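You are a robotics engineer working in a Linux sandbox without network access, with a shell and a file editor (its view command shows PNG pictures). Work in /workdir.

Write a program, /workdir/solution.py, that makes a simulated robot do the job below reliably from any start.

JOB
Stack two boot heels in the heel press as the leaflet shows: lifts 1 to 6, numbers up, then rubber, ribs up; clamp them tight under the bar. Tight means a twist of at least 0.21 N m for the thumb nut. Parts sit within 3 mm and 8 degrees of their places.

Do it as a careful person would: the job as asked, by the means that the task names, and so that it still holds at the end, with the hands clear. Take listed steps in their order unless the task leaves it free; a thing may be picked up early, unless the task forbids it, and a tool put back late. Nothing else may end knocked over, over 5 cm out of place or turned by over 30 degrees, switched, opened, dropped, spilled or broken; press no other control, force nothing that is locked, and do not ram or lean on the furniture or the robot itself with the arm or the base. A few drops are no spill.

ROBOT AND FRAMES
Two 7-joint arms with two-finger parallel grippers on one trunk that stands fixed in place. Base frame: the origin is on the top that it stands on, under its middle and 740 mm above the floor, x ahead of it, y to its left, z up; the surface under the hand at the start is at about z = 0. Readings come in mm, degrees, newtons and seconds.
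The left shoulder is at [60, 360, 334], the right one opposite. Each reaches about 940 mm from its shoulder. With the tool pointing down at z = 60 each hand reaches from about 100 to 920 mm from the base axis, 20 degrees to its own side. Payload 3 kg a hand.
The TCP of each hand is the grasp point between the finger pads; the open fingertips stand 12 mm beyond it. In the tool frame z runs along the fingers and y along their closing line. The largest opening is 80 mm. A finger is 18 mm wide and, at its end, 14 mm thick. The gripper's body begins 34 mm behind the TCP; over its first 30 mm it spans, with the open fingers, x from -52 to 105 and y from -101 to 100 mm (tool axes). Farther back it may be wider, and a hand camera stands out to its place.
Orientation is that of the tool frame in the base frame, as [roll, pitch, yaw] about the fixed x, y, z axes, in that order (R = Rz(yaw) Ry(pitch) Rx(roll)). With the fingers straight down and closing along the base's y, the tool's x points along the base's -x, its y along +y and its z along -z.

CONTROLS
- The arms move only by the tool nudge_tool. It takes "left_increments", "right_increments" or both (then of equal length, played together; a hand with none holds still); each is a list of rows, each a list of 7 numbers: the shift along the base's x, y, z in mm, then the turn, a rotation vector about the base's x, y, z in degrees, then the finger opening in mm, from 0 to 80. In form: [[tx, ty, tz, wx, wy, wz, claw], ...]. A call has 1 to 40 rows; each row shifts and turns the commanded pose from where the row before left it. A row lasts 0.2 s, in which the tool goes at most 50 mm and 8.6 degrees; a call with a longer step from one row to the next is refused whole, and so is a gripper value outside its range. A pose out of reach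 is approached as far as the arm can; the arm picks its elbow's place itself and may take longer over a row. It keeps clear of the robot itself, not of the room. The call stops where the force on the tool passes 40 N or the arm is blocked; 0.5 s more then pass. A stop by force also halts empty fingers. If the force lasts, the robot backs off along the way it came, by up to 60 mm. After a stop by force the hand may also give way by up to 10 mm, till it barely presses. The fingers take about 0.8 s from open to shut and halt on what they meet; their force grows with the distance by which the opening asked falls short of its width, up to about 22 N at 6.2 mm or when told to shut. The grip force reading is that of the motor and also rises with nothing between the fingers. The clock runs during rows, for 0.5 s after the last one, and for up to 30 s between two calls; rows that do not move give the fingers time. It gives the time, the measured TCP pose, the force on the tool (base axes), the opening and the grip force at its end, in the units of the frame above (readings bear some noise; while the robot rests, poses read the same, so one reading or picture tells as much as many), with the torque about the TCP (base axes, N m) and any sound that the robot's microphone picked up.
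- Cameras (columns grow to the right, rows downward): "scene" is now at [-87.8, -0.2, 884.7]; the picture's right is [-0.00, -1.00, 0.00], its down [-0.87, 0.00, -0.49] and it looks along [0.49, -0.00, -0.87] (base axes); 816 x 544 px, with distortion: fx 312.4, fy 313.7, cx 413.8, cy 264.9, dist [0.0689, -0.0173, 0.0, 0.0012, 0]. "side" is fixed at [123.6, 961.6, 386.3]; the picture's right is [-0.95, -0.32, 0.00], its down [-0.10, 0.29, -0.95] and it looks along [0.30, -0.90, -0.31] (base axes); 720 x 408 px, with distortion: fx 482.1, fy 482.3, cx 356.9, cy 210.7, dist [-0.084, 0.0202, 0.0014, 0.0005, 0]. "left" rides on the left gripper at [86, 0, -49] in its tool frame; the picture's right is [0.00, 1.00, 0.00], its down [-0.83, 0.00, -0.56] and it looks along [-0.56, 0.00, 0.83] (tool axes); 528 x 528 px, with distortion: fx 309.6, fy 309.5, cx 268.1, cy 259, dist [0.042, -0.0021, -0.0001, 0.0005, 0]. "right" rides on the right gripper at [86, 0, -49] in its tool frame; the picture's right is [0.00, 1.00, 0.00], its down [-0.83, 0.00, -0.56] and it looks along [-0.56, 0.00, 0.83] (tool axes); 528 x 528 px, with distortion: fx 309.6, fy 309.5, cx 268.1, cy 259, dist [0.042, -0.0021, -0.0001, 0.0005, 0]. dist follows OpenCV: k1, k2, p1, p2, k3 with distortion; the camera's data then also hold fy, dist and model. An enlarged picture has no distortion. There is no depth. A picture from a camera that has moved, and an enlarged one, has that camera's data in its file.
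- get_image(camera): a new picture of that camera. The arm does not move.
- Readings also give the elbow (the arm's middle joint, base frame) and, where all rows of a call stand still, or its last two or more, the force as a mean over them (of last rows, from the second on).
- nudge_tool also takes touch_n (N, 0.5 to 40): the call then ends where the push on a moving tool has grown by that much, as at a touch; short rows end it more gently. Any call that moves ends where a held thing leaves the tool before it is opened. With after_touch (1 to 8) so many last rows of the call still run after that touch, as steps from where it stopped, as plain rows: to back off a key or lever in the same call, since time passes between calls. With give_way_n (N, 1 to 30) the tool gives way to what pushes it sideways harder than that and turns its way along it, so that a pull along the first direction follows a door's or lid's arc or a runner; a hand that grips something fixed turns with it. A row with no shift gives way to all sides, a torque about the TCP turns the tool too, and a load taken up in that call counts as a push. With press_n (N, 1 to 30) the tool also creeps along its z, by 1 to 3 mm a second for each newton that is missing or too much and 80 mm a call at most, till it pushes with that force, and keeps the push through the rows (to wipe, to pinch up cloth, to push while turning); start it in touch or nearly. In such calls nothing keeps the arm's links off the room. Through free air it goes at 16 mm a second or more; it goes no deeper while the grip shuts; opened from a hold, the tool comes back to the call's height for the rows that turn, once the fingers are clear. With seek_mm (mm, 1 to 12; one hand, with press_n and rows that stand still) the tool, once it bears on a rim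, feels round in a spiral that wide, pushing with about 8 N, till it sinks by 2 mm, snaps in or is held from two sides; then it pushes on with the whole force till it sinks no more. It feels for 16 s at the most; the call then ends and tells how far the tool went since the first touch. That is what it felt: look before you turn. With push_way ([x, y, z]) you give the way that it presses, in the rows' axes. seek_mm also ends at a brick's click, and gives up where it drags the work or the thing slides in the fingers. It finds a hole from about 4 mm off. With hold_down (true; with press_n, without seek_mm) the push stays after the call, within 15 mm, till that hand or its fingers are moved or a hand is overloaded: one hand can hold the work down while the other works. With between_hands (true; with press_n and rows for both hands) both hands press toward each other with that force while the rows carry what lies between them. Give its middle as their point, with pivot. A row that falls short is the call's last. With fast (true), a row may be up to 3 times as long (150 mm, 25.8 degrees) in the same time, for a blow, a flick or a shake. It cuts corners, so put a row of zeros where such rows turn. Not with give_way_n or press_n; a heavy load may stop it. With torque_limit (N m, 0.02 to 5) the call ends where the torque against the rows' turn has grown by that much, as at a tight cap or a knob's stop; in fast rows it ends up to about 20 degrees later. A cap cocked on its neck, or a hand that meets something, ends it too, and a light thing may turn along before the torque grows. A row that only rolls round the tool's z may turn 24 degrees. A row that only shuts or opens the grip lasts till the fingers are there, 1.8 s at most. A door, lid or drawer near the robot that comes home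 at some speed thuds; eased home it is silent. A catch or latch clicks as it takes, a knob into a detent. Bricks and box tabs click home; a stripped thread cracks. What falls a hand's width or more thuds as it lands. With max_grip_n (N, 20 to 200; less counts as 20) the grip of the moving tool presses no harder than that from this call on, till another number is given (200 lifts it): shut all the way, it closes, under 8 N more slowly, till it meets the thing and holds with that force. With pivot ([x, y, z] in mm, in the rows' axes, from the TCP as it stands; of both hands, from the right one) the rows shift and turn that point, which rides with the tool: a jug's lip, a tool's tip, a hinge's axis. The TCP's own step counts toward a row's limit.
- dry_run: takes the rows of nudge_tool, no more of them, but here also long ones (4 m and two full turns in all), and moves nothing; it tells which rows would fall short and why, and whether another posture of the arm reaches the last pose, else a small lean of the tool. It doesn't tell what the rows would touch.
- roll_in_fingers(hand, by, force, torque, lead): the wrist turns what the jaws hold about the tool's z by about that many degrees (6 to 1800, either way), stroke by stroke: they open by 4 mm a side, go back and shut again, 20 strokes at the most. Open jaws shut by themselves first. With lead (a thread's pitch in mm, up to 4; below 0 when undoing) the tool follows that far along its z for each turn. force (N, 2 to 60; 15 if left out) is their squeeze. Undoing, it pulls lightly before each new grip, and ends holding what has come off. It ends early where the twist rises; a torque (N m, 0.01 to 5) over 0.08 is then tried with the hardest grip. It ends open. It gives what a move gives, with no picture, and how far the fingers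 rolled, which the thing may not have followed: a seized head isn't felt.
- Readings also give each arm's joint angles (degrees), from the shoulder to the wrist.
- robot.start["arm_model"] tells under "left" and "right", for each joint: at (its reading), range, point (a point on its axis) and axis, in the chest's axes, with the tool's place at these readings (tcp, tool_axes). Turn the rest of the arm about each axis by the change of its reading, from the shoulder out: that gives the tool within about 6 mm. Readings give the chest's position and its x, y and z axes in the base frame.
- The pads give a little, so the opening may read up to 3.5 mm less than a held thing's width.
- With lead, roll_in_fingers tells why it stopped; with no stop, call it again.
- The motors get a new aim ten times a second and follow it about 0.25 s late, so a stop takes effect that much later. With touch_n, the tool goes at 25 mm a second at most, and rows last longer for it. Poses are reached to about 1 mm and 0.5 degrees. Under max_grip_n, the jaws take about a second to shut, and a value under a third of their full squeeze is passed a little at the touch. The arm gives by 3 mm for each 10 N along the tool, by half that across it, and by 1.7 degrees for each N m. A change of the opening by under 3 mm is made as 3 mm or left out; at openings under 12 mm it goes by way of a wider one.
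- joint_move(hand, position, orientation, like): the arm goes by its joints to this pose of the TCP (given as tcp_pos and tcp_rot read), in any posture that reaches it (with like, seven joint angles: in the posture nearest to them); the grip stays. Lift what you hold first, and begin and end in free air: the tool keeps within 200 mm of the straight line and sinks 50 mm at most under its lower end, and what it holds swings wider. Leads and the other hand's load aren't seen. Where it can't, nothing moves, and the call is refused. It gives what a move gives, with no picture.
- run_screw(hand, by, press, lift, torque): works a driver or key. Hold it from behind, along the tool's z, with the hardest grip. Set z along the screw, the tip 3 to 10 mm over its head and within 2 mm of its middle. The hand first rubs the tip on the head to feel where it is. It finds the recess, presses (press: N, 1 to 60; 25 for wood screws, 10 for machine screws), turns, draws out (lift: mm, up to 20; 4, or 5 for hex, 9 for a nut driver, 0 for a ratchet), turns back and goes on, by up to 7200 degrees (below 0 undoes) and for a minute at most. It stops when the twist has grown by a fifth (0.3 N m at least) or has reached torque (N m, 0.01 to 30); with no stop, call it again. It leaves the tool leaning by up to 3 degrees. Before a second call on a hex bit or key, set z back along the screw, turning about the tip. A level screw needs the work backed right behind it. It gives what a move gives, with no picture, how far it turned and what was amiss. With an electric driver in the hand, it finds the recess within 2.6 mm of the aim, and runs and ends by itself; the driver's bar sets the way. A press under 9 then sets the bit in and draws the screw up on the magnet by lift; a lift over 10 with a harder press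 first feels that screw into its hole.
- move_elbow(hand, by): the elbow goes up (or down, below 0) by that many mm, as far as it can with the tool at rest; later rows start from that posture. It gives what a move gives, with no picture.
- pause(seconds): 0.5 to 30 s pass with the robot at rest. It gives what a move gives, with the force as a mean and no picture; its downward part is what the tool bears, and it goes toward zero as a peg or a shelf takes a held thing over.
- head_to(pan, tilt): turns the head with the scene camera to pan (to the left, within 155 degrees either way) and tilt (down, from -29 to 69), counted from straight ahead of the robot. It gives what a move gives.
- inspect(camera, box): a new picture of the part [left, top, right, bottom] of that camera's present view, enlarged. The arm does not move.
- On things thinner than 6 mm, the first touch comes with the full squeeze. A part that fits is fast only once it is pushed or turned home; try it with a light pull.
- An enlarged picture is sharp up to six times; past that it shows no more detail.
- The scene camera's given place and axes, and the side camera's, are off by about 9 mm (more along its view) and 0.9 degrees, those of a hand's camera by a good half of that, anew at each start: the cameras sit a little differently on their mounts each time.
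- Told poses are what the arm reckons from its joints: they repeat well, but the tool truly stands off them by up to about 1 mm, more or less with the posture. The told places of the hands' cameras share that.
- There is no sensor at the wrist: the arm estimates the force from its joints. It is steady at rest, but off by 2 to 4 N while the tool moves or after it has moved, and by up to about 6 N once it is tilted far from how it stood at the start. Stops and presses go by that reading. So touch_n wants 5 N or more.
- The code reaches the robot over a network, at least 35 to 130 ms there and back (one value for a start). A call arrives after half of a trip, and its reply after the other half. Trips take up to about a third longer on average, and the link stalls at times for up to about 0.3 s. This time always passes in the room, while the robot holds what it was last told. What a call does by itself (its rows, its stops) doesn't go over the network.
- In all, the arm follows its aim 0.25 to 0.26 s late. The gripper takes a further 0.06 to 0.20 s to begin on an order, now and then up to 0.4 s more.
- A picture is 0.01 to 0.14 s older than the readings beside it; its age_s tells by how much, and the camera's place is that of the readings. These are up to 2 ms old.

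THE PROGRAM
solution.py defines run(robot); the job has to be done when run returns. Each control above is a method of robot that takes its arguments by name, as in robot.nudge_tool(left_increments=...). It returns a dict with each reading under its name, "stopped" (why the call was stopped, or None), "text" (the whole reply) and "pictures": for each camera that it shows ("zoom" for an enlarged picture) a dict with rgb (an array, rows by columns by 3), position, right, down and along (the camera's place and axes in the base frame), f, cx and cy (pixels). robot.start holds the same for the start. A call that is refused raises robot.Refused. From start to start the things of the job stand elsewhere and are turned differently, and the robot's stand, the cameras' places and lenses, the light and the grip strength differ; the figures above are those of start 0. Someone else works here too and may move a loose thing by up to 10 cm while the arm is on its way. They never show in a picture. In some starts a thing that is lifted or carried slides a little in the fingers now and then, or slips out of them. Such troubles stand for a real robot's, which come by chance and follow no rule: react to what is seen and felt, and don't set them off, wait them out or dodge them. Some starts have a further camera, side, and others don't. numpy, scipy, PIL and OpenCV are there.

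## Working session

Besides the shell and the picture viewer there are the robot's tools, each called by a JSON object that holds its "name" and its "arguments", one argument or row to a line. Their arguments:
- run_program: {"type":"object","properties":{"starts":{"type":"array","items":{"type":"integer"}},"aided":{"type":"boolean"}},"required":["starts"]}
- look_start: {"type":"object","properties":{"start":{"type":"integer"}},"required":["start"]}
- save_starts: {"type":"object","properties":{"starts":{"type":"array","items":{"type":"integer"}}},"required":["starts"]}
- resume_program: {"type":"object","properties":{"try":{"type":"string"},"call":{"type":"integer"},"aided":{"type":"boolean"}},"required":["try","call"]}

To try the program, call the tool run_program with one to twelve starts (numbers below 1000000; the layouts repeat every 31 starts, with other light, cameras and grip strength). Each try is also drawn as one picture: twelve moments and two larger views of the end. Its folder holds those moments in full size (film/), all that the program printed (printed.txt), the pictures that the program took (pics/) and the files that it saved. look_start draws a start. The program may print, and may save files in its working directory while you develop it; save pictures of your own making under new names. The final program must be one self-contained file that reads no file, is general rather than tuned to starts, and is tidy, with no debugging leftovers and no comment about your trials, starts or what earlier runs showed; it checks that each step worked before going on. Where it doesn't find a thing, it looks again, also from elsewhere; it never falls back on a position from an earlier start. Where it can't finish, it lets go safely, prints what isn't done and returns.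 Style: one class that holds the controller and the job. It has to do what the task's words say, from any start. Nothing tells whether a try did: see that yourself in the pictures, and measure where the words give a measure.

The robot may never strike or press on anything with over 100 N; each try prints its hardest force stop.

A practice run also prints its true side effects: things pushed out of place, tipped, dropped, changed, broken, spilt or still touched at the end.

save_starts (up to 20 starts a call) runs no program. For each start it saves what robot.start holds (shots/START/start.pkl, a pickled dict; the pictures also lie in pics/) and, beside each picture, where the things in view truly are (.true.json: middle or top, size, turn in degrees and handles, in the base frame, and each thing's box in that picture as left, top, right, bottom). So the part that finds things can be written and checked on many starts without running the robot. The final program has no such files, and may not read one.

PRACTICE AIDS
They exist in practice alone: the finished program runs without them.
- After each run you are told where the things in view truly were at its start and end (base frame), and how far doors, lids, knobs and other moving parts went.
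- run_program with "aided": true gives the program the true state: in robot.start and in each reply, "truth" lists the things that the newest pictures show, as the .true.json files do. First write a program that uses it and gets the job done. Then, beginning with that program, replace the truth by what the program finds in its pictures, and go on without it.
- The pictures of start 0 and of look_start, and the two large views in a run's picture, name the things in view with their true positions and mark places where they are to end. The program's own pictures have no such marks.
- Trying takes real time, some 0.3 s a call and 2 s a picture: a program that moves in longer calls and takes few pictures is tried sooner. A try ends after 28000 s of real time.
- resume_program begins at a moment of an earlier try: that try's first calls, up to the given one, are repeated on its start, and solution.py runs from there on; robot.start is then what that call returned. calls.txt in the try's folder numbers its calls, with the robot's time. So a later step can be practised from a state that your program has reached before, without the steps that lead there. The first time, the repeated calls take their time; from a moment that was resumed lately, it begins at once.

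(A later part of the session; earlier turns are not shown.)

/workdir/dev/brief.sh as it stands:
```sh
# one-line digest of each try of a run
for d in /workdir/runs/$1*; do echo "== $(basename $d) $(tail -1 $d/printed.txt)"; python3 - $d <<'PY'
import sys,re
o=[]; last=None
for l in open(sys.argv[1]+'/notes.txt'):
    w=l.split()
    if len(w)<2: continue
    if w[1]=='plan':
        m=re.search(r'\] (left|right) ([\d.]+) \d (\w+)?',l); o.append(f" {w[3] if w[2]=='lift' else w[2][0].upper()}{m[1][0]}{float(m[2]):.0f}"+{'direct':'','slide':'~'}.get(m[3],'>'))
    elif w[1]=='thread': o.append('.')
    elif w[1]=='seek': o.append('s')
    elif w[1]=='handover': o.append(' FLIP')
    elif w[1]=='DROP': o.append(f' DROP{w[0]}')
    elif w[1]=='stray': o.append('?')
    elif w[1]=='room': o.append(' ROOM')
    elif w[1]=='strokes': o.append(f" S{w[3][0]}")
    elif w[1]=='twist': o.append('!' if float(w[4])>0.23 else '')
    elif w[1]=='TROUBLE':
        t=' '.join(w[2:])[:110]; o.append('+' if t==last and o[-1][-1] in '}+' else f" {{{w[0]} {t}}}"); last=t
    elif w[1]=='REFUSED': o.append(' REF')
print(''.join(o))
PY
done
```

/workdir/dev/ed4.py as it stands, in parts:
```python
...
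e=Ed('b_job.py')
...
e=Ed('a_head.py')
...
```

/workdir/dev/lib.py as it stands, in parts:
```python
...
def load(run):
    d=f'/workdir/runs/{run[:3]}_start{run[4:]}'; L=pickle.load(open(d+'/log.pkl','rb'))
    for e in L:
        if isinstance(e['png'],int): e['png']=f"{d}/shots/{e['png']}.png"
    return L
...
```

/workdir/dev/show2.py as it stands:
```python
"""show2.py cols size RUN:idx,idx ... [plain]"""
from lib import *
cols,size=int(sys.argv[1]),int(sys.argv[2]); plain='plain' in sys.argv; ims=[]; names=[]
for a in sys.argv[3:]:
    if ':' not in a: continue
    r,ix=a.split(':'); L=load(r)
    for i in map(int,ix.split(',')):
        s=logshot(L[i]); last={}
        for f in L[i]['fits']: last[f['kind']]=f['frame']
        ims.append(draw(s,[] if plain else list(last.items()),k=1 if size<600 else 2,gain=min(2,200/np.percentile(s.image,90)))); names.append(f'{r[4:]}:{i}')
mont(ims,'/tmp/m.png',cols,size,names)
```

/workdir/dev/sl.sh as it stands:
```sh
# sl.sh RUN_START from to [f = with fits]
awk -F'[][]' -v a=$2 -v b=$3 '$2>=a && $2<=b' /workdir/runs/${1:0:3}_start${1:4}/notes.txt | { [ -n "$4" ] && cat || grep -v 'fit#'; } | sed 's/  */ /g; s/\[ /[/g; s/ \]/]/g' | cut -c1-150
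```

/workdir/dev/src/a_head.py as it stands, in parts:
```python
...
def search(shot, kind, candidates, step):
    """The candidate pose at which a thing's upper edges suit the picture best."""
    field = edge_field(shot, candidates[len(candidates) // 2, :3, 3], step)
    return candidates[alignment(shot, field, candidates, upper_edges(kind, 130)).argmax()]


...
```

{"name": "run_program", "arguments": {
  "starts": [0,33,35]
}}

```text
start 0: the program ran to its end; ended at 511 s after 245 calls; force stops 0; side effects: none; picture: runs/039_start0/film.png
truly, at the start (base frame, mm): heel press middle [232.0, 97.0, 44.0], turned -98.0 degrees; heel lift middle [211.0, 397.0, 4.0], turned -77.0 degrees; heel lift middle [426.0, -219.0, 4.0], turned -65.0 degrees; heel lift middle [197.0, -75.0, 4.0], turned -110.0 degrees; heel lift middle [335.0, 277.0, 4.0], turned -100.0 degrees; heel lift middle [238.0, -172.0, 4.0], turned -104.0 degrees; heel lift middle [428.0, 360.0, 4.0], turned -75.0 degrees; heel lift middle [315.0, -86.0, 4.0], turned -101.0 degrees; heel lift middle [223.0, 281.0, 4.0], turned -90.0 degrees; heel lift middle [461.0, -7.0, 4.0], turned -114.0 degrees; heel lift middle [318.0, 409.0, 4.0], turned -97.0 degrees; heel lift middle [465.0, 262.0, 4.0], turned -106.0 degrees; heel lift middle [413.0, -136.0, 4.0], turned -79.0 degrees; rubber top piece middle [444.0, 185.0, 3.0], turned -88.0 degrees; rubber top piece middle [314.0, -169.0, 3.0], turned -101.0 degrees; clamp bar middle [356.0, 109.0, 6.0], turned -78.0 degrees
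truly, at the end (base frame, mm): heel press middle [232.0, 97.0, 44.0], turned -98.0 degrees; heel lift middle [279.0, 203.0, 18.0], turned -106.0 degrees; heel lift middle [232.0, 54.0, 18.0], turned -98.0 degrees; heel lift middle [197.0, -75.0, 4.0], turned -110.0 degrees; heel lift middle [335.0, 277.0, 4.0], turned -100.0 degrees; heel lift middle [238.0, -172.0, 4.0], turned -104.0 degrees; heel lift middle [428.0, 360.0, 4.0], turned -75.0 degrees; heel lift middle [315.0, -86.0, 4.0], turned -101.0 degrees; heel lift middle [223.0, 281.0, 4.0], turned -90.0 degrees; heel lift middle [461.0, -7.0, 4.0], turned -114.0 degrees; heel lift middle [318.0, 409.0, 4.0], turned -97.0 degrees; heel lift middle [465.0, 262.0, 4.0], turned -106.0 degrees; heel lift middle [413.0, -136.0, 4.0], turned -79.0 degrees; rubber top piece middle [444.0, 185.0, 3.0], turned -88.0 degrees; rubber top piece middle [314.0, -169.0, 3.0], turned -101.0 degrees; clamp bar middle [356.0, 109.0, 6.0], turned -78.0 degrees
DROP 1 lift 1 press [261. 198.] call 74 pic 24
Trying again: dropped.
Trying again: neither hand can bring the lift 1 to the press.
Trying again: neither hand can bring the lift 1 to the press.
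Trying again: neither hand can bring the lift 1 to the press.
Trying again: neither hand can bring the lift 1 to the press.
Trying again: neither hand can bring the lift 1 to the press.
Trying again: neither hand can bring the lift 1 to the press.
Trying again: neither hand can bring the lift 1 to the press.
Trying again: neither hand can bring the lift 1 to the press.
Trying again: neither hand can bring the lift 1 to the press.
Trying again: neither hand can bring the lift 1 to the press.
Trying again: neither hand can bring the lift 1 to the press.
Trying again: neither hand can bring the lift 1 to the press.
Trying again: neither hand can bring the lift 1 to the press.
Giving up: neither hand can bring the lift 1 to the press. Not done: lift 1, lift 2, lift 2, lift 3, lift 3, lift 4, lift 4, lift 5, lift 5, lift 6, lift 6, rubber, rubber, bar, nut, nut, tightening.
placed 1
calls 245 pictures 129 real 520 cpu 226 MB 286

start 33: the program ran to its end; ended at 1249 s after 661 calls; force stops 0; side effects: none; picture: runs/039_start33/film.png
truly, at the start (base frame, mm): heel press middle [262.0, 102.0, 44.0], turned -103.0 degrees; heel lift middle [205.0, 416.0, 4.0], turned -93.0 degrees; heel lift middle [482.0, -178.0, 4.0], turned -110.0 degrees; heel lift middle [134.0, -29.0, 4.0], turned -107.0 degrees; heel lift middle [344.0, 292.0, 4.0], turned -93.0 degrees; heel lift middle [182.0, -125.0, 4.0], turned -53.0 degrees; heel lift middle [454.0, 372.0, 4.0], turned -64.0 degrees; heel lift middle [359.0, -106.0, 4.0], turned -85.0 degrees; heel lift middle [224.0, 288.0, 4.0], turned -54.0 degrees; heel lift middle [468.0, -11.0, 4.0], turned -93.0 degrees; heel lift middle [342.0, 412.0, 4.0], turned -86.0 degrees; heel lift middle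 [453.0, 248.0, 4.0], turned -96.0 degrees; heel lift middle [437.0, -96.0, 4.0], turned -89.0 degrees; rubber top piece middle [437.0, 166.0, 3.0], turned -83.0 degrees; rubber top piece middle [363.0, -192.0, 3.0], turned -92.0 degrees; clamp bar middle [368.0, 100.0, 6.0], turned -90.0 degrees
truly, at the end (base frame, mm): heel press middle [262.0, 102.0, 44.0], turned -103.0 degrees; heel lift middle [277.0, 142.0, 18.0], turned -103.0 degrees; heel lift middle [257.0, 60.0, 18.0], turned -103.0 degrees; heel lift middle [256.0, 62.0, 25.0], turned -101.0 degrees; heel lift middle [234.0, 17.0, 42.0], turned -165.0 degrees; heel lift middle [182.0, -125.0, 4.0], turned -53.0 degrees; heel lift middle [454.0, 372.0, 4.0], turned -64.0 degrees; heel lift middle [359.0, -106.0, 4.0], turned -85.0 degrees; heel lift middle [224.0, 288.0, 4.0], turned -54.0 degrees; heel lift middle [468.0, -11.0, 4.0], turned -93.0 degrees; heel lift middle [342.0, 412.0, 4.0], turned -86.0 degrees; heel lift middle [453.0, 248.0, 4.0], turned -96.0 degrees; heel lift middle [437.0, -96.0, 4.0], turned -89.0 degrees; rubber top piece middle [437.0, 166.0, 3.0], turned -83.0 degrees; rubber top piece middle [363.0, -192.0, 3.0], turned -92.0 degrees; clamp bar middle [368.0, 100.0, 6.0], turned -90.0 degrees
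DROP 1 lift 1 press [220.  65.] call 74 pic 24
Trying again: dropped.
Trying again: neither hand can bring the lift 1 to the press.
Trying again: neither hand can bring the lift 1 to the press.
DROP 2 lift 2 press [204.  61.] call 168 pic 58
Trying again: dropped.
DROP 3 lift 2 press [241.  21.] call 228 pic 76
Trying again: dropped.
Trying again: the lift 2 slipped out of the fingers.
Trying again: the lift 2 is not to be seen.
Trying again: the lift 2 is no longer where it lay.
Trying again: the lift 2 is no longer where it lay.
Trying again: the lift 2 is not to be seen.
Trying again: the lift 2 is not to be seen.
Trying again: the lift 2 is no longer where it lay.
Trying again: the lift 2 is no longer where it lay.
Trying again: neither hand gets at the fallen lift 2.
Trying again: neither hand gets at the fallen lift 2.
Trying again: neither hand gets at the fallen lift 2.
Trying again: neither hand gets at the fallen lift 2.
Trying again: neither hand gets at the fallen lift 2.
Giving up: neither hand gets at the fallen lift 2. Not done: lift 2, lift 3, lift 3, lift 4, lift 4, lift 5, lift 5, lift 6, lift 6, rubber, rubber, bar, nut, nut, tightening.
placed 3
calls 661 pictures 258 real 1101 cpu 466 MB 400

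start 35: the program ran to its end; ended at 440 s after 228 calls; force stops 0; side effects: none; picture: runs/039_start35/film.png
truly, at the start (base frame, mm): heel press middle [253.0, 90.0, 44.0], turned -96.0 degrees; heel lift middle [198.0, 412.0, 4.0], turned -110.0 degrees; heel lift middle [495.0, -191.0, 4.0], turned -86.0 degrees; heel lift middle [257.0, -84.0, 4.0], turned -94.0 degrees; heel lift middle [349.0, 274.0, 4.0], turned -100.0 degrees; heel lift middle [170.0, -195.0, 4.0], turned -86.0 degrees; heel lift middle [502.0, 368.0, 4.0], turned -70.0 degrees; heel lift middle [354.0, -82.0, 4.0], turned -72.0 degrees; heel lift middle [215.0, 281.0, 4.0], turned -107.0 degrees; heel lift middle [482.0, 36.0, 4.0], turned -88.0 degrees; heel lift middle [355.0, 404.0, 4.0], turned -83.0 degrees; heel lift middle [446.0, 281.0, 4.0], turned -67.0 degrees; heel lift middle [445.0, -54.0, 4.0], turned -103.0 degrees; rubber top piece middle [462.0, 193.0, 3.0], turned -95.0 degrees; rubber top piece middle [243.0, -184.0, 3.0], turned -66.0 degrees; clamp bar middle [368.0, 110.0, 6.0], turned -88.0 degrees
truly, at the end (base frame, mm): heel press middle [253.0, 90.0, 44.0], turned -96.0 degrees; heel lift middle [198.0, 412.0, 4.0], turned -110.0 degrees; heel lift middle [188.0, 62.0, 14.0], turned -79.0 degrees; heel lift middle [257.0, -84.0, 4.0], turned -94.0 degrees; heel lift middle [349.0, 274.0, 4.0], turned -100.0 degrees; heel lift middle [170.0, -195.0, 4.0], turned -86.0 degrees; heel lift middle [502.0, 368.0, 4.0], turned -70.0 degrees; heel lift middle [354.0, -82.0, 4.0], turned -72.0 degrees; heel lift middle [215.0, 281.0, 4.0], turned -107.0 degrees; heel lift middle [482.0, 36.0, 4.0], turned -88.0 degrees; heel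 lift middle [355.0, 404.0, 4.0], turned -83.0 degrees; heel lift middle [446.0, 281.0, 4.0], turned -67.0 degrees; heel lift middle [445.0, -54.0, 4.0], turned -103.0 degrees; rubber top piece middle [462.0, 193.0, 3.0], turned -95.0 degrees; rubber top piece middle [243.0, -184.0, 3.0], turned -66.0 degrees; clamp bar middle [368.0, 110.0, 6.0], turned -88.0 degrees
DROP 0 lift 1 press [213.  67.] call 54 pic 19
Trying again: dropped.
Trying again: neither hand gets at the fallen lift 1.
Trying again: neither hand gets at the fallen lift 1.
Trying again: neither hand gets at the fallen lift 1.
Trying again: neither hand gets at the fallen lift 1.
Trying again: neither hand gets at the fallen lift 1.
Trying again: neither hand gets at the fallen lift 1.
Trying again: neither hand gets at the fallen lift 1.
Trying again: neither hand gets at the fallen lift 1.
Trying again: neither hand gets at the fallen lift 1.
Trying again: neither hand gets at the fallen lift 1.
Trying again: neither hand gets at the fallen lift 1.
Trying again: neither hand gets at the fallen lift 1.
Trying again: neither hand gets at the fallen lift 1.
Giving up: neither hand gets at the fallen lift 1. Not done: lift 1, lift 1, lift 2, lift 2, lift 3, lift 3, lift 4, lift 4, lift 5, lift 5, lift 6, lift 6, rubber, rubber, bar, nut, nut, tightening.
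placed 0
calls 228 pictures 125 real 462 cpu 204 MB 345
```

```bash
cd /workdir/dev; bash brief.sh 039; bash sl.sh 039_0 74 110 f | grep -v "joint\|nudge" | grep -v "fit#.* lift [2-6]\|rubber\|nut" | head -30; echo; bash sl.sh 039_35 54 85 f | grep -v "joint\|nudge" | grep -v "fit#.* lift [2-6]\|rubber\|nut" | head -20;  bash sl.sh 039_33 228 520 | grep -v "joint\|nudge\|face" | cut -c1-130 | head -40
```

```text
== 039_start0 calls 245 pictures 129 real 520 cpu 226 MB 286
 1r2. 1l6 DROP[74] {[74] dropped} {[89] neither hand can bring the lift 1 to the press}++++++++++++
== 039_start33 calls 661 pictures 258 real 1101 cpu 466 MB 400
 1r4. 1l6 DROP[74] {[74] dropped} {[89] neither hand can bring the lift 1 to the press}+? 1r14> 1r4. 2l4 DROP[168] {[168] dropped}? 2l13> 2l2. 2l1 DROP[228] {[228] dropped}? 2r8> {[254] the lift 2 slipped out of the fingers}???????????????? {[327] the lift 2 is not to be seen}? 2r6> {[349] the lift 2 is no longer where it lay}? 2r4> {[372] the lift 2 is no longer where it lay}???????????????? {[443] the lift 2 is not to be seen}???????????????? {[512] the lift 2 is not to be seen}??????? 2r11> {[555] the lift 2 is no longer where it lay}???? 2r3> {[587] the lift 2 is no longer where it lay}?? {[610] neither hand gets at the fallen lift 2}++++
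== 039_start35 calls 228 pictures 125 real 462 cpu 204 MB 345
 1r4 DROP[54] {[54] dropped}? {[73] neither hand gets at the fallen lift 1}++++++++++++
[74] DROP 1 lift 1 press [261. 198.]
[74] TROUBLE dropped
[80] fit#25 press at [233.2 97. 0.2] d [-1. 0.2 -0.6 0. 0. 0.2] seen 0.76 match 0.90 holes 0.00
[89] fit#26 lift 1 at [240.6 -172.6 -0.] d [-0.1 -1.4 -0. -0. -0. 5.8] seen 1.00 match 0.74 holes 0.04
[89] fit#27 lift 1 at [283.8 206.7 0.] d [-0.4 0.1 0. -0. -0. 3.1] seen 1.00 match 0.86 holes 0.96
[89] fit#28 lift 1 at [283.8 206.7 0.] d [-0.3 0.1 0. -0. -0. 3.1] seen 1.00 match 0.84 holes 0.96
[89] fit#28 lift 1 at [314.9 413.1 -0.] d [-4.4 2.4 -0. -0. -0. 1.1] seen 1.00 match 0.41 holes 0.08
[89] fit#29 lift 1 at [240.2 -172.6 0.] d [0. -1.9 0. -0. -0. 5.9] seen 0.67 match 0.70 holes 0.08
[89] fit#29 lift 1 at [459.2 -4.2 -0.] d [-2. 2.6 -0. -0. 0. -1.8] seen 1.00 match 0.46 holes 0.27
[89] fit#30 lift 1 at [459.1 -4.3 -0.] d [-1.8 2.7 -0. -0. 0. -0.9] seen 1.00 match 0.50 holes 0.08
[89] fit#30 lift 1 at [283.8 206.7 0.] d [-0.4 0.1 0. -0. -0. 2.9] seen 1.00 match 0.84 holes 0.88
[89] fit#31 lift 1 at [289.6 198.4 0.] d [-0.7 -1.6 0. 0. -0. 5.1] seen 1.00 match 0.52 holes 0.58
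[89] fit#31 lift 1 at [425.3 359.1 -0.] d [0.3 1.3 -0. -0. 0. -2.1] seen 1.00 match 0.58 holes 0.23
[89] fit#31 lift 1 at [314.7 413.1 0.] d [-4.3 2.2 0. -0. -0. -0.8] seen 1.00 match 0.47 holes 0.08
[89] fit#32 lift 1 at [455.3 -3.4 -0.] d [-0.1 0.9 -0. -0. 0. -1.4] seen 1.00 match 0.50 holes 0.27
[89] fit#32 lift 1 at [283.9 206.7 0.] d [-0.6 0.6 0. -0. -0. 2.8] seen 1.00 match 0.85 holes 0.96
[89] fit#32 lift 1 at [425.3 359.3 -0.] d [0. 0.7 -0. -0. -0. -2.] seen 1.00 match 0.67 holes 0.19
[89] fit#32 lift 1 at [315.2 413. -0.] d [-4.2 2.2 -0. -0. -0. -0.2] seen 1.00 match 0.42 holes 0.12
[89] TROUBLE neither hand can bring the lift 1 to the press
[93] fit#33 press at [231.9 98.1 0.1] d [0.1 -0.4 -0.1 0. 0. -0.2] seen 0.75 match 0.87 holes 0.00
[102] fit#34 lift 1 at [242. -174.9 0.] d [2.8 0.7 0. 0. -0. -0.1] seen 1.00 match 0.61 holes 0.04
[102] fit#35 lift 1 at [283.9 206.7 0.] d [0.6 0.2 0. -0. -0. -4.8] seen 1.00 match 0.84 holes 0.92
[102] fit#36 lift 1 at [289.6 198.5 0.] d [2. -3.8 0. 0. 0. 5.] seen 1.00 match 0.43 holes 0.62
[102] fit#36 lift 1 at [314.9 413.3 0.] d [-5.5 2.3 0. -0. -0. 1.6] seen 1.00 match 0.41 holes 0.08
[102] fit#37 lift 1 at [240.4 -174.1 -0.] d [2.4 -1. -0. 0. -0. 1.1] seen 0.68 match 0.57 holes 0.00
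[102] fit#37 lift 1 at [459.1 -3.9 0.] d [-1.2 2.9 0. -0. 0. 0.6] seen 1.00 match 0.50 holes 0.19
[102] fit#38 lift 1 at [458.9 -4. -0.] d [-2.9 2. -0. -0. 0. 0.7] seen 1.00 match 0.45 holes 0.12
[102] fit#38 lift 1 at [283.8 206.6 0.] d [0.5 0.3 0. -0. -0. 2.9] seen 1.00 match 0.85 holes 0.88
[102] fit#39 lift 1 at [289.6 198.3 0.] d [-1.9 -1.4 0. -0. -0. 5.1] seen 1.00 match 0.50 holes 0.62
[102] fit#39 lift 1 at [425.2 359.2 -0.] d [1.1 0.9 -0. -0. 0. -2.] seen 1.00 match 0.58 holes 0.15

[54] DROP 0 lift 1 press [213. 67.]
[54] TROUBLE dropped
[60] fit#20 press at [253.4 90.2 -0.] d [0.3 0.5 -0. 0. 0. 0.1] seen 1.00 match 0.88 holes 0.00
[69] fit#21 lift 1 at [171.6 -194.6 -0.] d [0.7 -0.4 -0. -0. 0. 2.3] seen 1.00 match 0.47 holes 0.69
[69] fit#22 lift 1 at [190.8 62.8 0.] d [-0.5 0.9 0. 0. 0. 2.1] seen 1.00 match 0.73 holes 0.58
[69] fit#23 lift 1 at [354.7 404. 0.] d [-3.7 1.4 0. 0. -0. -4.7] seen 1.00 match 0.42 holes 0.08
[69] fit#23 lift 1 at [199.9 411.5 0.] d [0.6 0.2 0. 0. 0. 1.1] seen 0.92 match 0.93 holes 0.96
[69] fit#25 lift 1 at [478.3 35.7 0.] d [-1.5 2.3 0. 0. 0. 0.6] seen 1.00 match 0.40 holes 0.04
[69] fit#26 lift 1 at [502.7 363.7 -0.] d [-1.2 1.1 -0. -0. -0. 1.6] seen 1.00 match 0.58 holes 0.15
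[69] fit#26 lift 1 at [354. 402.7 -0.] d [-2.5 0.5 -0. 0. -0. 2.6] seen 1.00 match 0.34 holes 0.15
[69] fit#26 lift 1 at [200.2 411.4 -0.] d [-0.5 -2.1 -0. 0. -0. 0.6] seen 0.43 match 0.96 holes 0.00
[69] fit#27 lift 1 at [190.7 62.8 0.] d [-0.9 2.1 0. 0. 0. 2.2] seen 1.00 match 0.72 holes 0.62
[73] fit#28 lift 1 at [189. 62.4 0.] d [-0.4 -1. 0. -0. -0. 1.1] seen 1.00 match 0.57 holes 0.81
[73] stray lift 1 [(np.float64(1.77), array([190., 62., 7.])), (np.float64(1.3), array([183., 64., 33.])), (np.float64(1.25), array([186., 64., 12.]))
[73] fit#28 lift 1 at [189.8 62.1 8.4] d [-0.2 0.3 1.2 -0.3 -0.4 -0.1] seen 1.00 match 0.97 holes 1.00
[73] TROUBLE neither hand gets at the fallen lift 1
[76] fit#29 press at [253.8 90.4 0.6] d [0.7 -0.7 0.6 0. -0. -0.] seen 1.00 match 0.93 holes 0.00
[85] fit#30 lift 1 at [171.8 -194.7 -0.] d [1.1 -0.2 -0. -0. 0. 1.3] seen 1.00 match 0.55 holes 0.81
[85] fit#32 lift 1 at [354.3 404.3 0.] d [-3.8 1. 0. 0. -0. -4.] seen 1.00 match 0.39 holes 0.15
[85] fit#32 lift 1 at [200. 411.5 0.] d [0.8 0.3 0. 0. 0. 1.1] seen 0.92 match 0.93 holes 0.92
[228] DROP 3 lift 2 press [241. 21.]
[228] TROUBLE dropped
[247] stray lift 2 [(np.float64(0.78), array([257., 40., 8.])), (np.float64(1.14), array([251., 35., 35.])), (np.float64(0.87), ar
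[247] plan lift 2 -1 [251.33 35.27] right 8.48 0 carry [428. -170.] [-96. -29. 143.] [0. 0.]
[254] TROUBLE the lift 2 slipped out of the fingers
[275] stray lift 2 [(np.float64(1.21), array([229., 6., 58.])), (np.float64(1.04), array([228., 25., 36.])), (np.float64(1.07), ar
[278] stray lift 2 [(np.float64(1.04), array([226., 6., 56.])), (np.float64(1.1), array([236., 8., 56.])), (np.float64(1.01), arra
[281] stray lift 2 [(np.float64(1.09), array([233., 30., 50.])), (np.float64(1.15), array([229., 27., 29.])), (np.float64(0.5), ar
[284] stray lift 2 [(np.float64(1.1), array([230., 29., 47.])), (np.float64(1.01), array([232., 28., 34.])), (np.float64(0.8), arr
[287] stray lift 2 [(np.float64(0.82), array([230., 7., 63.])), (np.float64(0.85), array([237., 7., 50.])), (np.float64(0.84), arr
[290] stray lift 2 [(np.float64(0.84), array([230., 6., 55.])), (np.float64(0.8), array([230., 5., 44.])), (np.float64(0.84), arra
[293] stray lift 2 [(np.float64(0.53), array([449., 246., 1.])), (np.float64(0.45), array([444., 238., 20.])), (np.float64(0.33), 
[296] stray lift 2 [(np.float64(0.67), array([437., -95., 2.])), (np.float64(0.6), array([437., -98., 19.])), (np.float64(0.47), a
[299] stray lift 2 [(np.float64(0.52), array([227., 290., -1.])), (np.float64(0.45), array([227., 285., 20.])), (np.float64(0.52),
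[306] stray lift 2 [(np.float64(1.04), array([227., 290., -2.])), (np.float64(0.74), array([225., 290., 19.])), (np.float64(0.71),
[309] stray lift 2 [(np.float64(0.74), array([361., -107., -0.])), (np.float64(0.44), array([434., -94., 5.])), (np.float64(0.49),
[315] stray lift 2 [(np.float64(0.7), array([181., -124., 11.])), (np.float64(0.99), array([183., -124., -2.])), (np.float64(0.39)
[318] stray lift 2 [(np.float64(0.51), array([450., 247., 5.])), (np.float64(0.45), array([451., 241., 26.])), (np.float64(0.66), 
[321] stray lift 2 [(np.float64(0.51), array([435., -96., 4.])), (np.float64(0.6), array([361., -107., 0.])), (np.float64(0.4), ar
[324] stray lift 2 [(np.float64(0.46), array([226., 290., 1.])), (np.float64(0.38), array([222., 289., 14.])), (np.float64(0.56), 
[327] stray lift 2 [(np.float64(0.77), array([338., 409., 5.])), (np.float64(0.65), array([338., 404., 20.])), (np.float64(0.88), 
[327] TROUBLE the lift 2 is not to be seen
[346] stray lift 2 [(np.float64(1.12), array([229., 6., 56.])), (np.float64(1.03), array([227., 26., 41.])), (np.float64(1.07), ar
[346] plan lift 2 -1 [226.63 25.84] right 5.75 0 carry [300. -154.] [-127. 11. 93.] [-6. 1.]
[349] TROUBLE the lift 2 is no longer where it lay
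[369] stray lift 2 [(np.float64(1.19), array([233., 7., 59.])), (np.float64(1.01), array([238., 28., 30.])), (np.float64(1.02), ar
[369] plan lift 2 -1 [348.94 -102.74] right 3.63 0 carry [431. -166.] [-8. 9. 85.] [0. 0.]
[372] TROUBLE the lift 2 is no longer where it lay
[392] stray lift 2 [(np.float64(0.94), array([240., 9., 62.])), (np.float64(0.58), array([236., 59., 64.])), (np.float64(0.89), ar
[395] stray lift 2 [(np.float64(0.81), array([434., -96., 4.])), (np.float64(1.1), array([361., -106., -1.])), (np.float64(0.75), 
[398] stray lift 2 [(np.float64(0.83), array([436., -96., 3.])), (np.float64(1.11), array([361., -106., -0.])), (np.float64(0.79),
[401] stray lift 2 [(np.float64(0.83), array([435., -95., 4.])), (np.float64(1.06), array([360., -104., 2.])), (np.float64(0.83), 
[404] stray lift 2 [(np.float64(1.11), array([361., -106., -1.])), (np.float64(0.7), array([360., -104., 15.])), (np.float64(0.63)
[407] stray lift 2 [(np.float64(1.0), array([362., -107., -1.])), (np.float64(0.62), array([353., -110., 4.])), (np.float64(0.61),
[410] stray lift 2 [(np.float64(0.81), array([226., 6., 57.])), (np.float64(0.77), array([228., 10., 36.])), (np.float64(0.33), ar
[413] stray lift 2 [(np.float64(0.97), array([238., 12., 45.])), (np.float64(0.91), array([231., 11., 41.])), (np.float64(0.91), a
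[416] stray lift 2 [(np.float64(0.67), array([182., -123., 7.])), (np.float64(0.66), array([184., -123., 4.])), (np.float64(0.49),
[419] stray lift 2 [(np.float64(0.54), array([449., 245., 4.])), (np.float64(0.46), array([443., 234., 26.])), (np.float64(0.55), 
[422] stray lift 2 [(np.float64(0.78), array([228., 27., 45.])), (np.float64(0.8), array([236., 11., 38.])), (np.float64(0.89), ar
[425] stray lift 2 [(np.float64(0.6), array([226., 290., 0.])), (np.float64(0.5), array([223., 286., 12.])), (np.float64(0.53), ar
```

```bash
cd /workdir/dev; python3 - <<'E'
from lib import *
for r,a,b in (('039_33',228,290),('039_33',343,350)):
    L=load(r); print([(i,e['cam'][0],e['call']) for i,e in enumerate(L) if a<=e['call']<=b and e['cam']!='scene'])
E
bash sl.sh 039_33 247 256 | cut -c1-200; python3 show2.py 4 400 039_0:24,32 039_35:28,27 039_33:76,85,86,87 plain
```

```text
[(76, 'l', 231), (77, 'l', 234), (85, 'r', 247), (86, 'r', 250), (87, 'r', 259), (88, 'r', 262), (96, 'r', 275), (97, 'r', 278), (98, 'r', 281), (99, 'r', 284), (100, 'r', 287), (101, 'r', 290)]
[(121, 'r', 346), (122, 'r', 349)]
[247] stray lift 2 [(np.float64(0.78), array([257., 40., 8.])), (np.float64(1.14), array([251., 35., 35.])), (np.float64(0.87), array([214., 29., 53.]
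[247] plan lift 2 -1 [251.33 35.27] right 8.48 0 carry [428. -170.] [-96. -29. 143.] [0. 0.]
[248] joint r t467 [252.2 31.9 133.3] q [66 11 -1 135 -4 54 -7] [-2. 0. 2. -0. -1. 0. 0.] F [2.5 -1. 0.2] w 79.80 
[249] nudge r t469 [251.7 32. 82.1] q [66 18 -1 135 -4 47 -7] F [1.6 -0.9 1.] w 64.80 
[251] nudge r t470 [249.8 31.3 58.3] q [65 22 0 134 -3 46 -8] F [1.7 -1.2 1.3] w 64.80 
[252] nudge r t472 [249.9 31.8 38.7] q [64 24 0 133 -3 44 -8] F [1.3 -0.6 2.] w 64.80 
[253] nudge r t474 [249.3 31.9 37.7] q [64 25 0 133 -3 44 -8] F [-2. -1.1 2.1] w 57.30 
[254] nudge r t475 [250.2 32.3 76.5] q [64 19 1 134 -3 48 -8] F [0.5 0.5 -0.4] w 0.00 stopped in row 3 (right hand): the held thing left the tool; the
[254] TROUBLE the lift 2 slipped out of the fingers
[255] nudge r t476 [250.2 32.3 76.6] q [64 19 1 134 -3 48 -8] F [1.2 -0.7 -1.2] w 6.00 
[256] nudge r t478 [250. 32.1 135.1] q [64 11 1 134 -3 56 -9] F [1.8 -0.5 -1.6] w 6.00 
```

View /tmp/m.png

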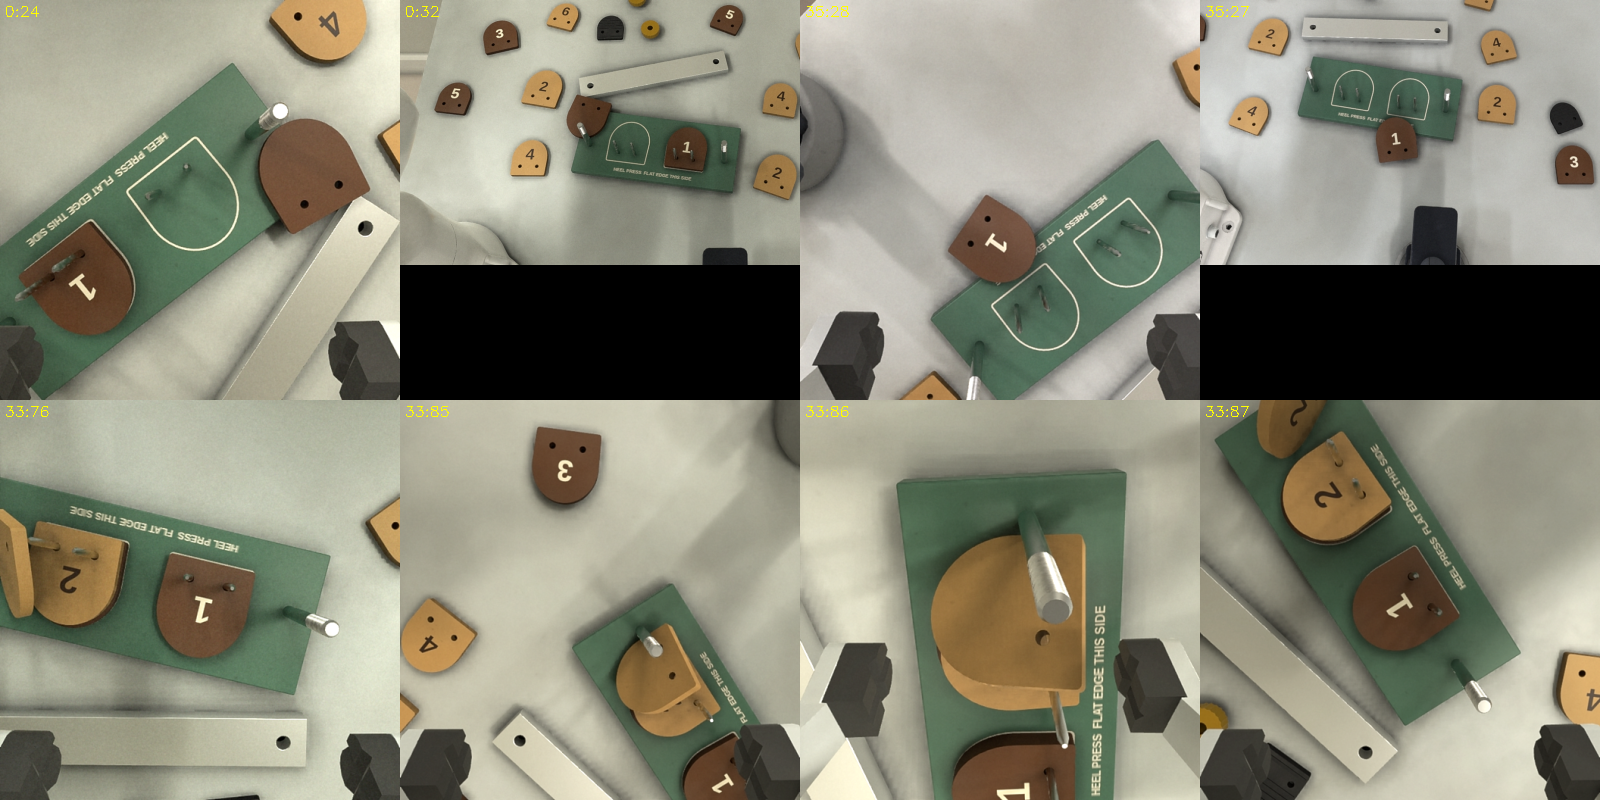

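```bash
cd /workdir/dev; cat > slips.py <<'E'
from lib import *
import re,os
seen=set()
for d in sorted(glob.glob('/workdir/runs/0[2-9]*_start*')):
    if not os.path.exists(d+'/notes.txt'): continue
    ls=open(d+'/notes.txt').read().splitlines(); press=None; last=None; t0=None; plan=None
    for l in ls:
        m=re.search(r'fit#\d+ press at \[ *([-\d.]+) +([-\d.]+).*match ([\d.]+)',l)
        if m and float(m[3])>0.8: press=np.array([float(m[1]),float(m[2])])
        m=re.search(r'(nudge|joint) ([lr]) t(\d+) \[ *([-\d.]+) +([-\d.]+) +([-\d.]+)',l)
        if m: last=(m[1],int(m[3]),np.array([float(m[i]) for i in (4,5,6)]))
        if m and last[2][2]<25: t0=last
        if 'TROUBLE' in l and 'slipped' in l and press is not None and t0:
            r=last[2][:2]-press
            print(d.split('/')[-1][:12],l.split('TROUBLE the')[1][:8],last[0],'dt',last[1]-t0[1],'z',last[2][2].round(),'from pick',norm(last[2][:2]-t0[2][:2]).round(),'rel press',r.round(),'OVER' if abs(r[0])<75 and abs(r[1])<140 else '')
E
python3 slips.py
```

```text
034_start17  lift 1  nudge dt 3 z 135.0 from pick 70.0 rel press [ 243. -271.] 
034_start17  lift 1  nudge dt 1 z 80.0 from pick 38.0 rel press [ 210. -273.] 
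035_start44  lift 1  nudge dt 2 z 77.0 from pick 35.0 rel press [  7. 295.] 
037_start34  nut sli joint dt 6 z 136.0 from pick 106.0 rel press [ 89. -34.] 
037_start42  nut sli nudge dt 2 z 84.0 from pick 19.0 rel press [228. -26.] 
037_start46  rubber  nudge dt 2 z 136.0 from pick 43.0 rel press [268. 107.] 
037_start66  lift 4  joint dt 4 z 134.0 from pick 88.0 rel press [ 161. -192.] 
037_start66  lift 5  joint dt 5 z 133.0 from pick 68.0 rel press [170. 324.] 
037_start75  lift 3  nudge dt 2 z 91.0 from pick 27.0 rel press [240. 302.] 
039_start33  lift 2  nudge dt 51 z 76.0 from pick 276.0 rel press [-11. -70.] OVER
```

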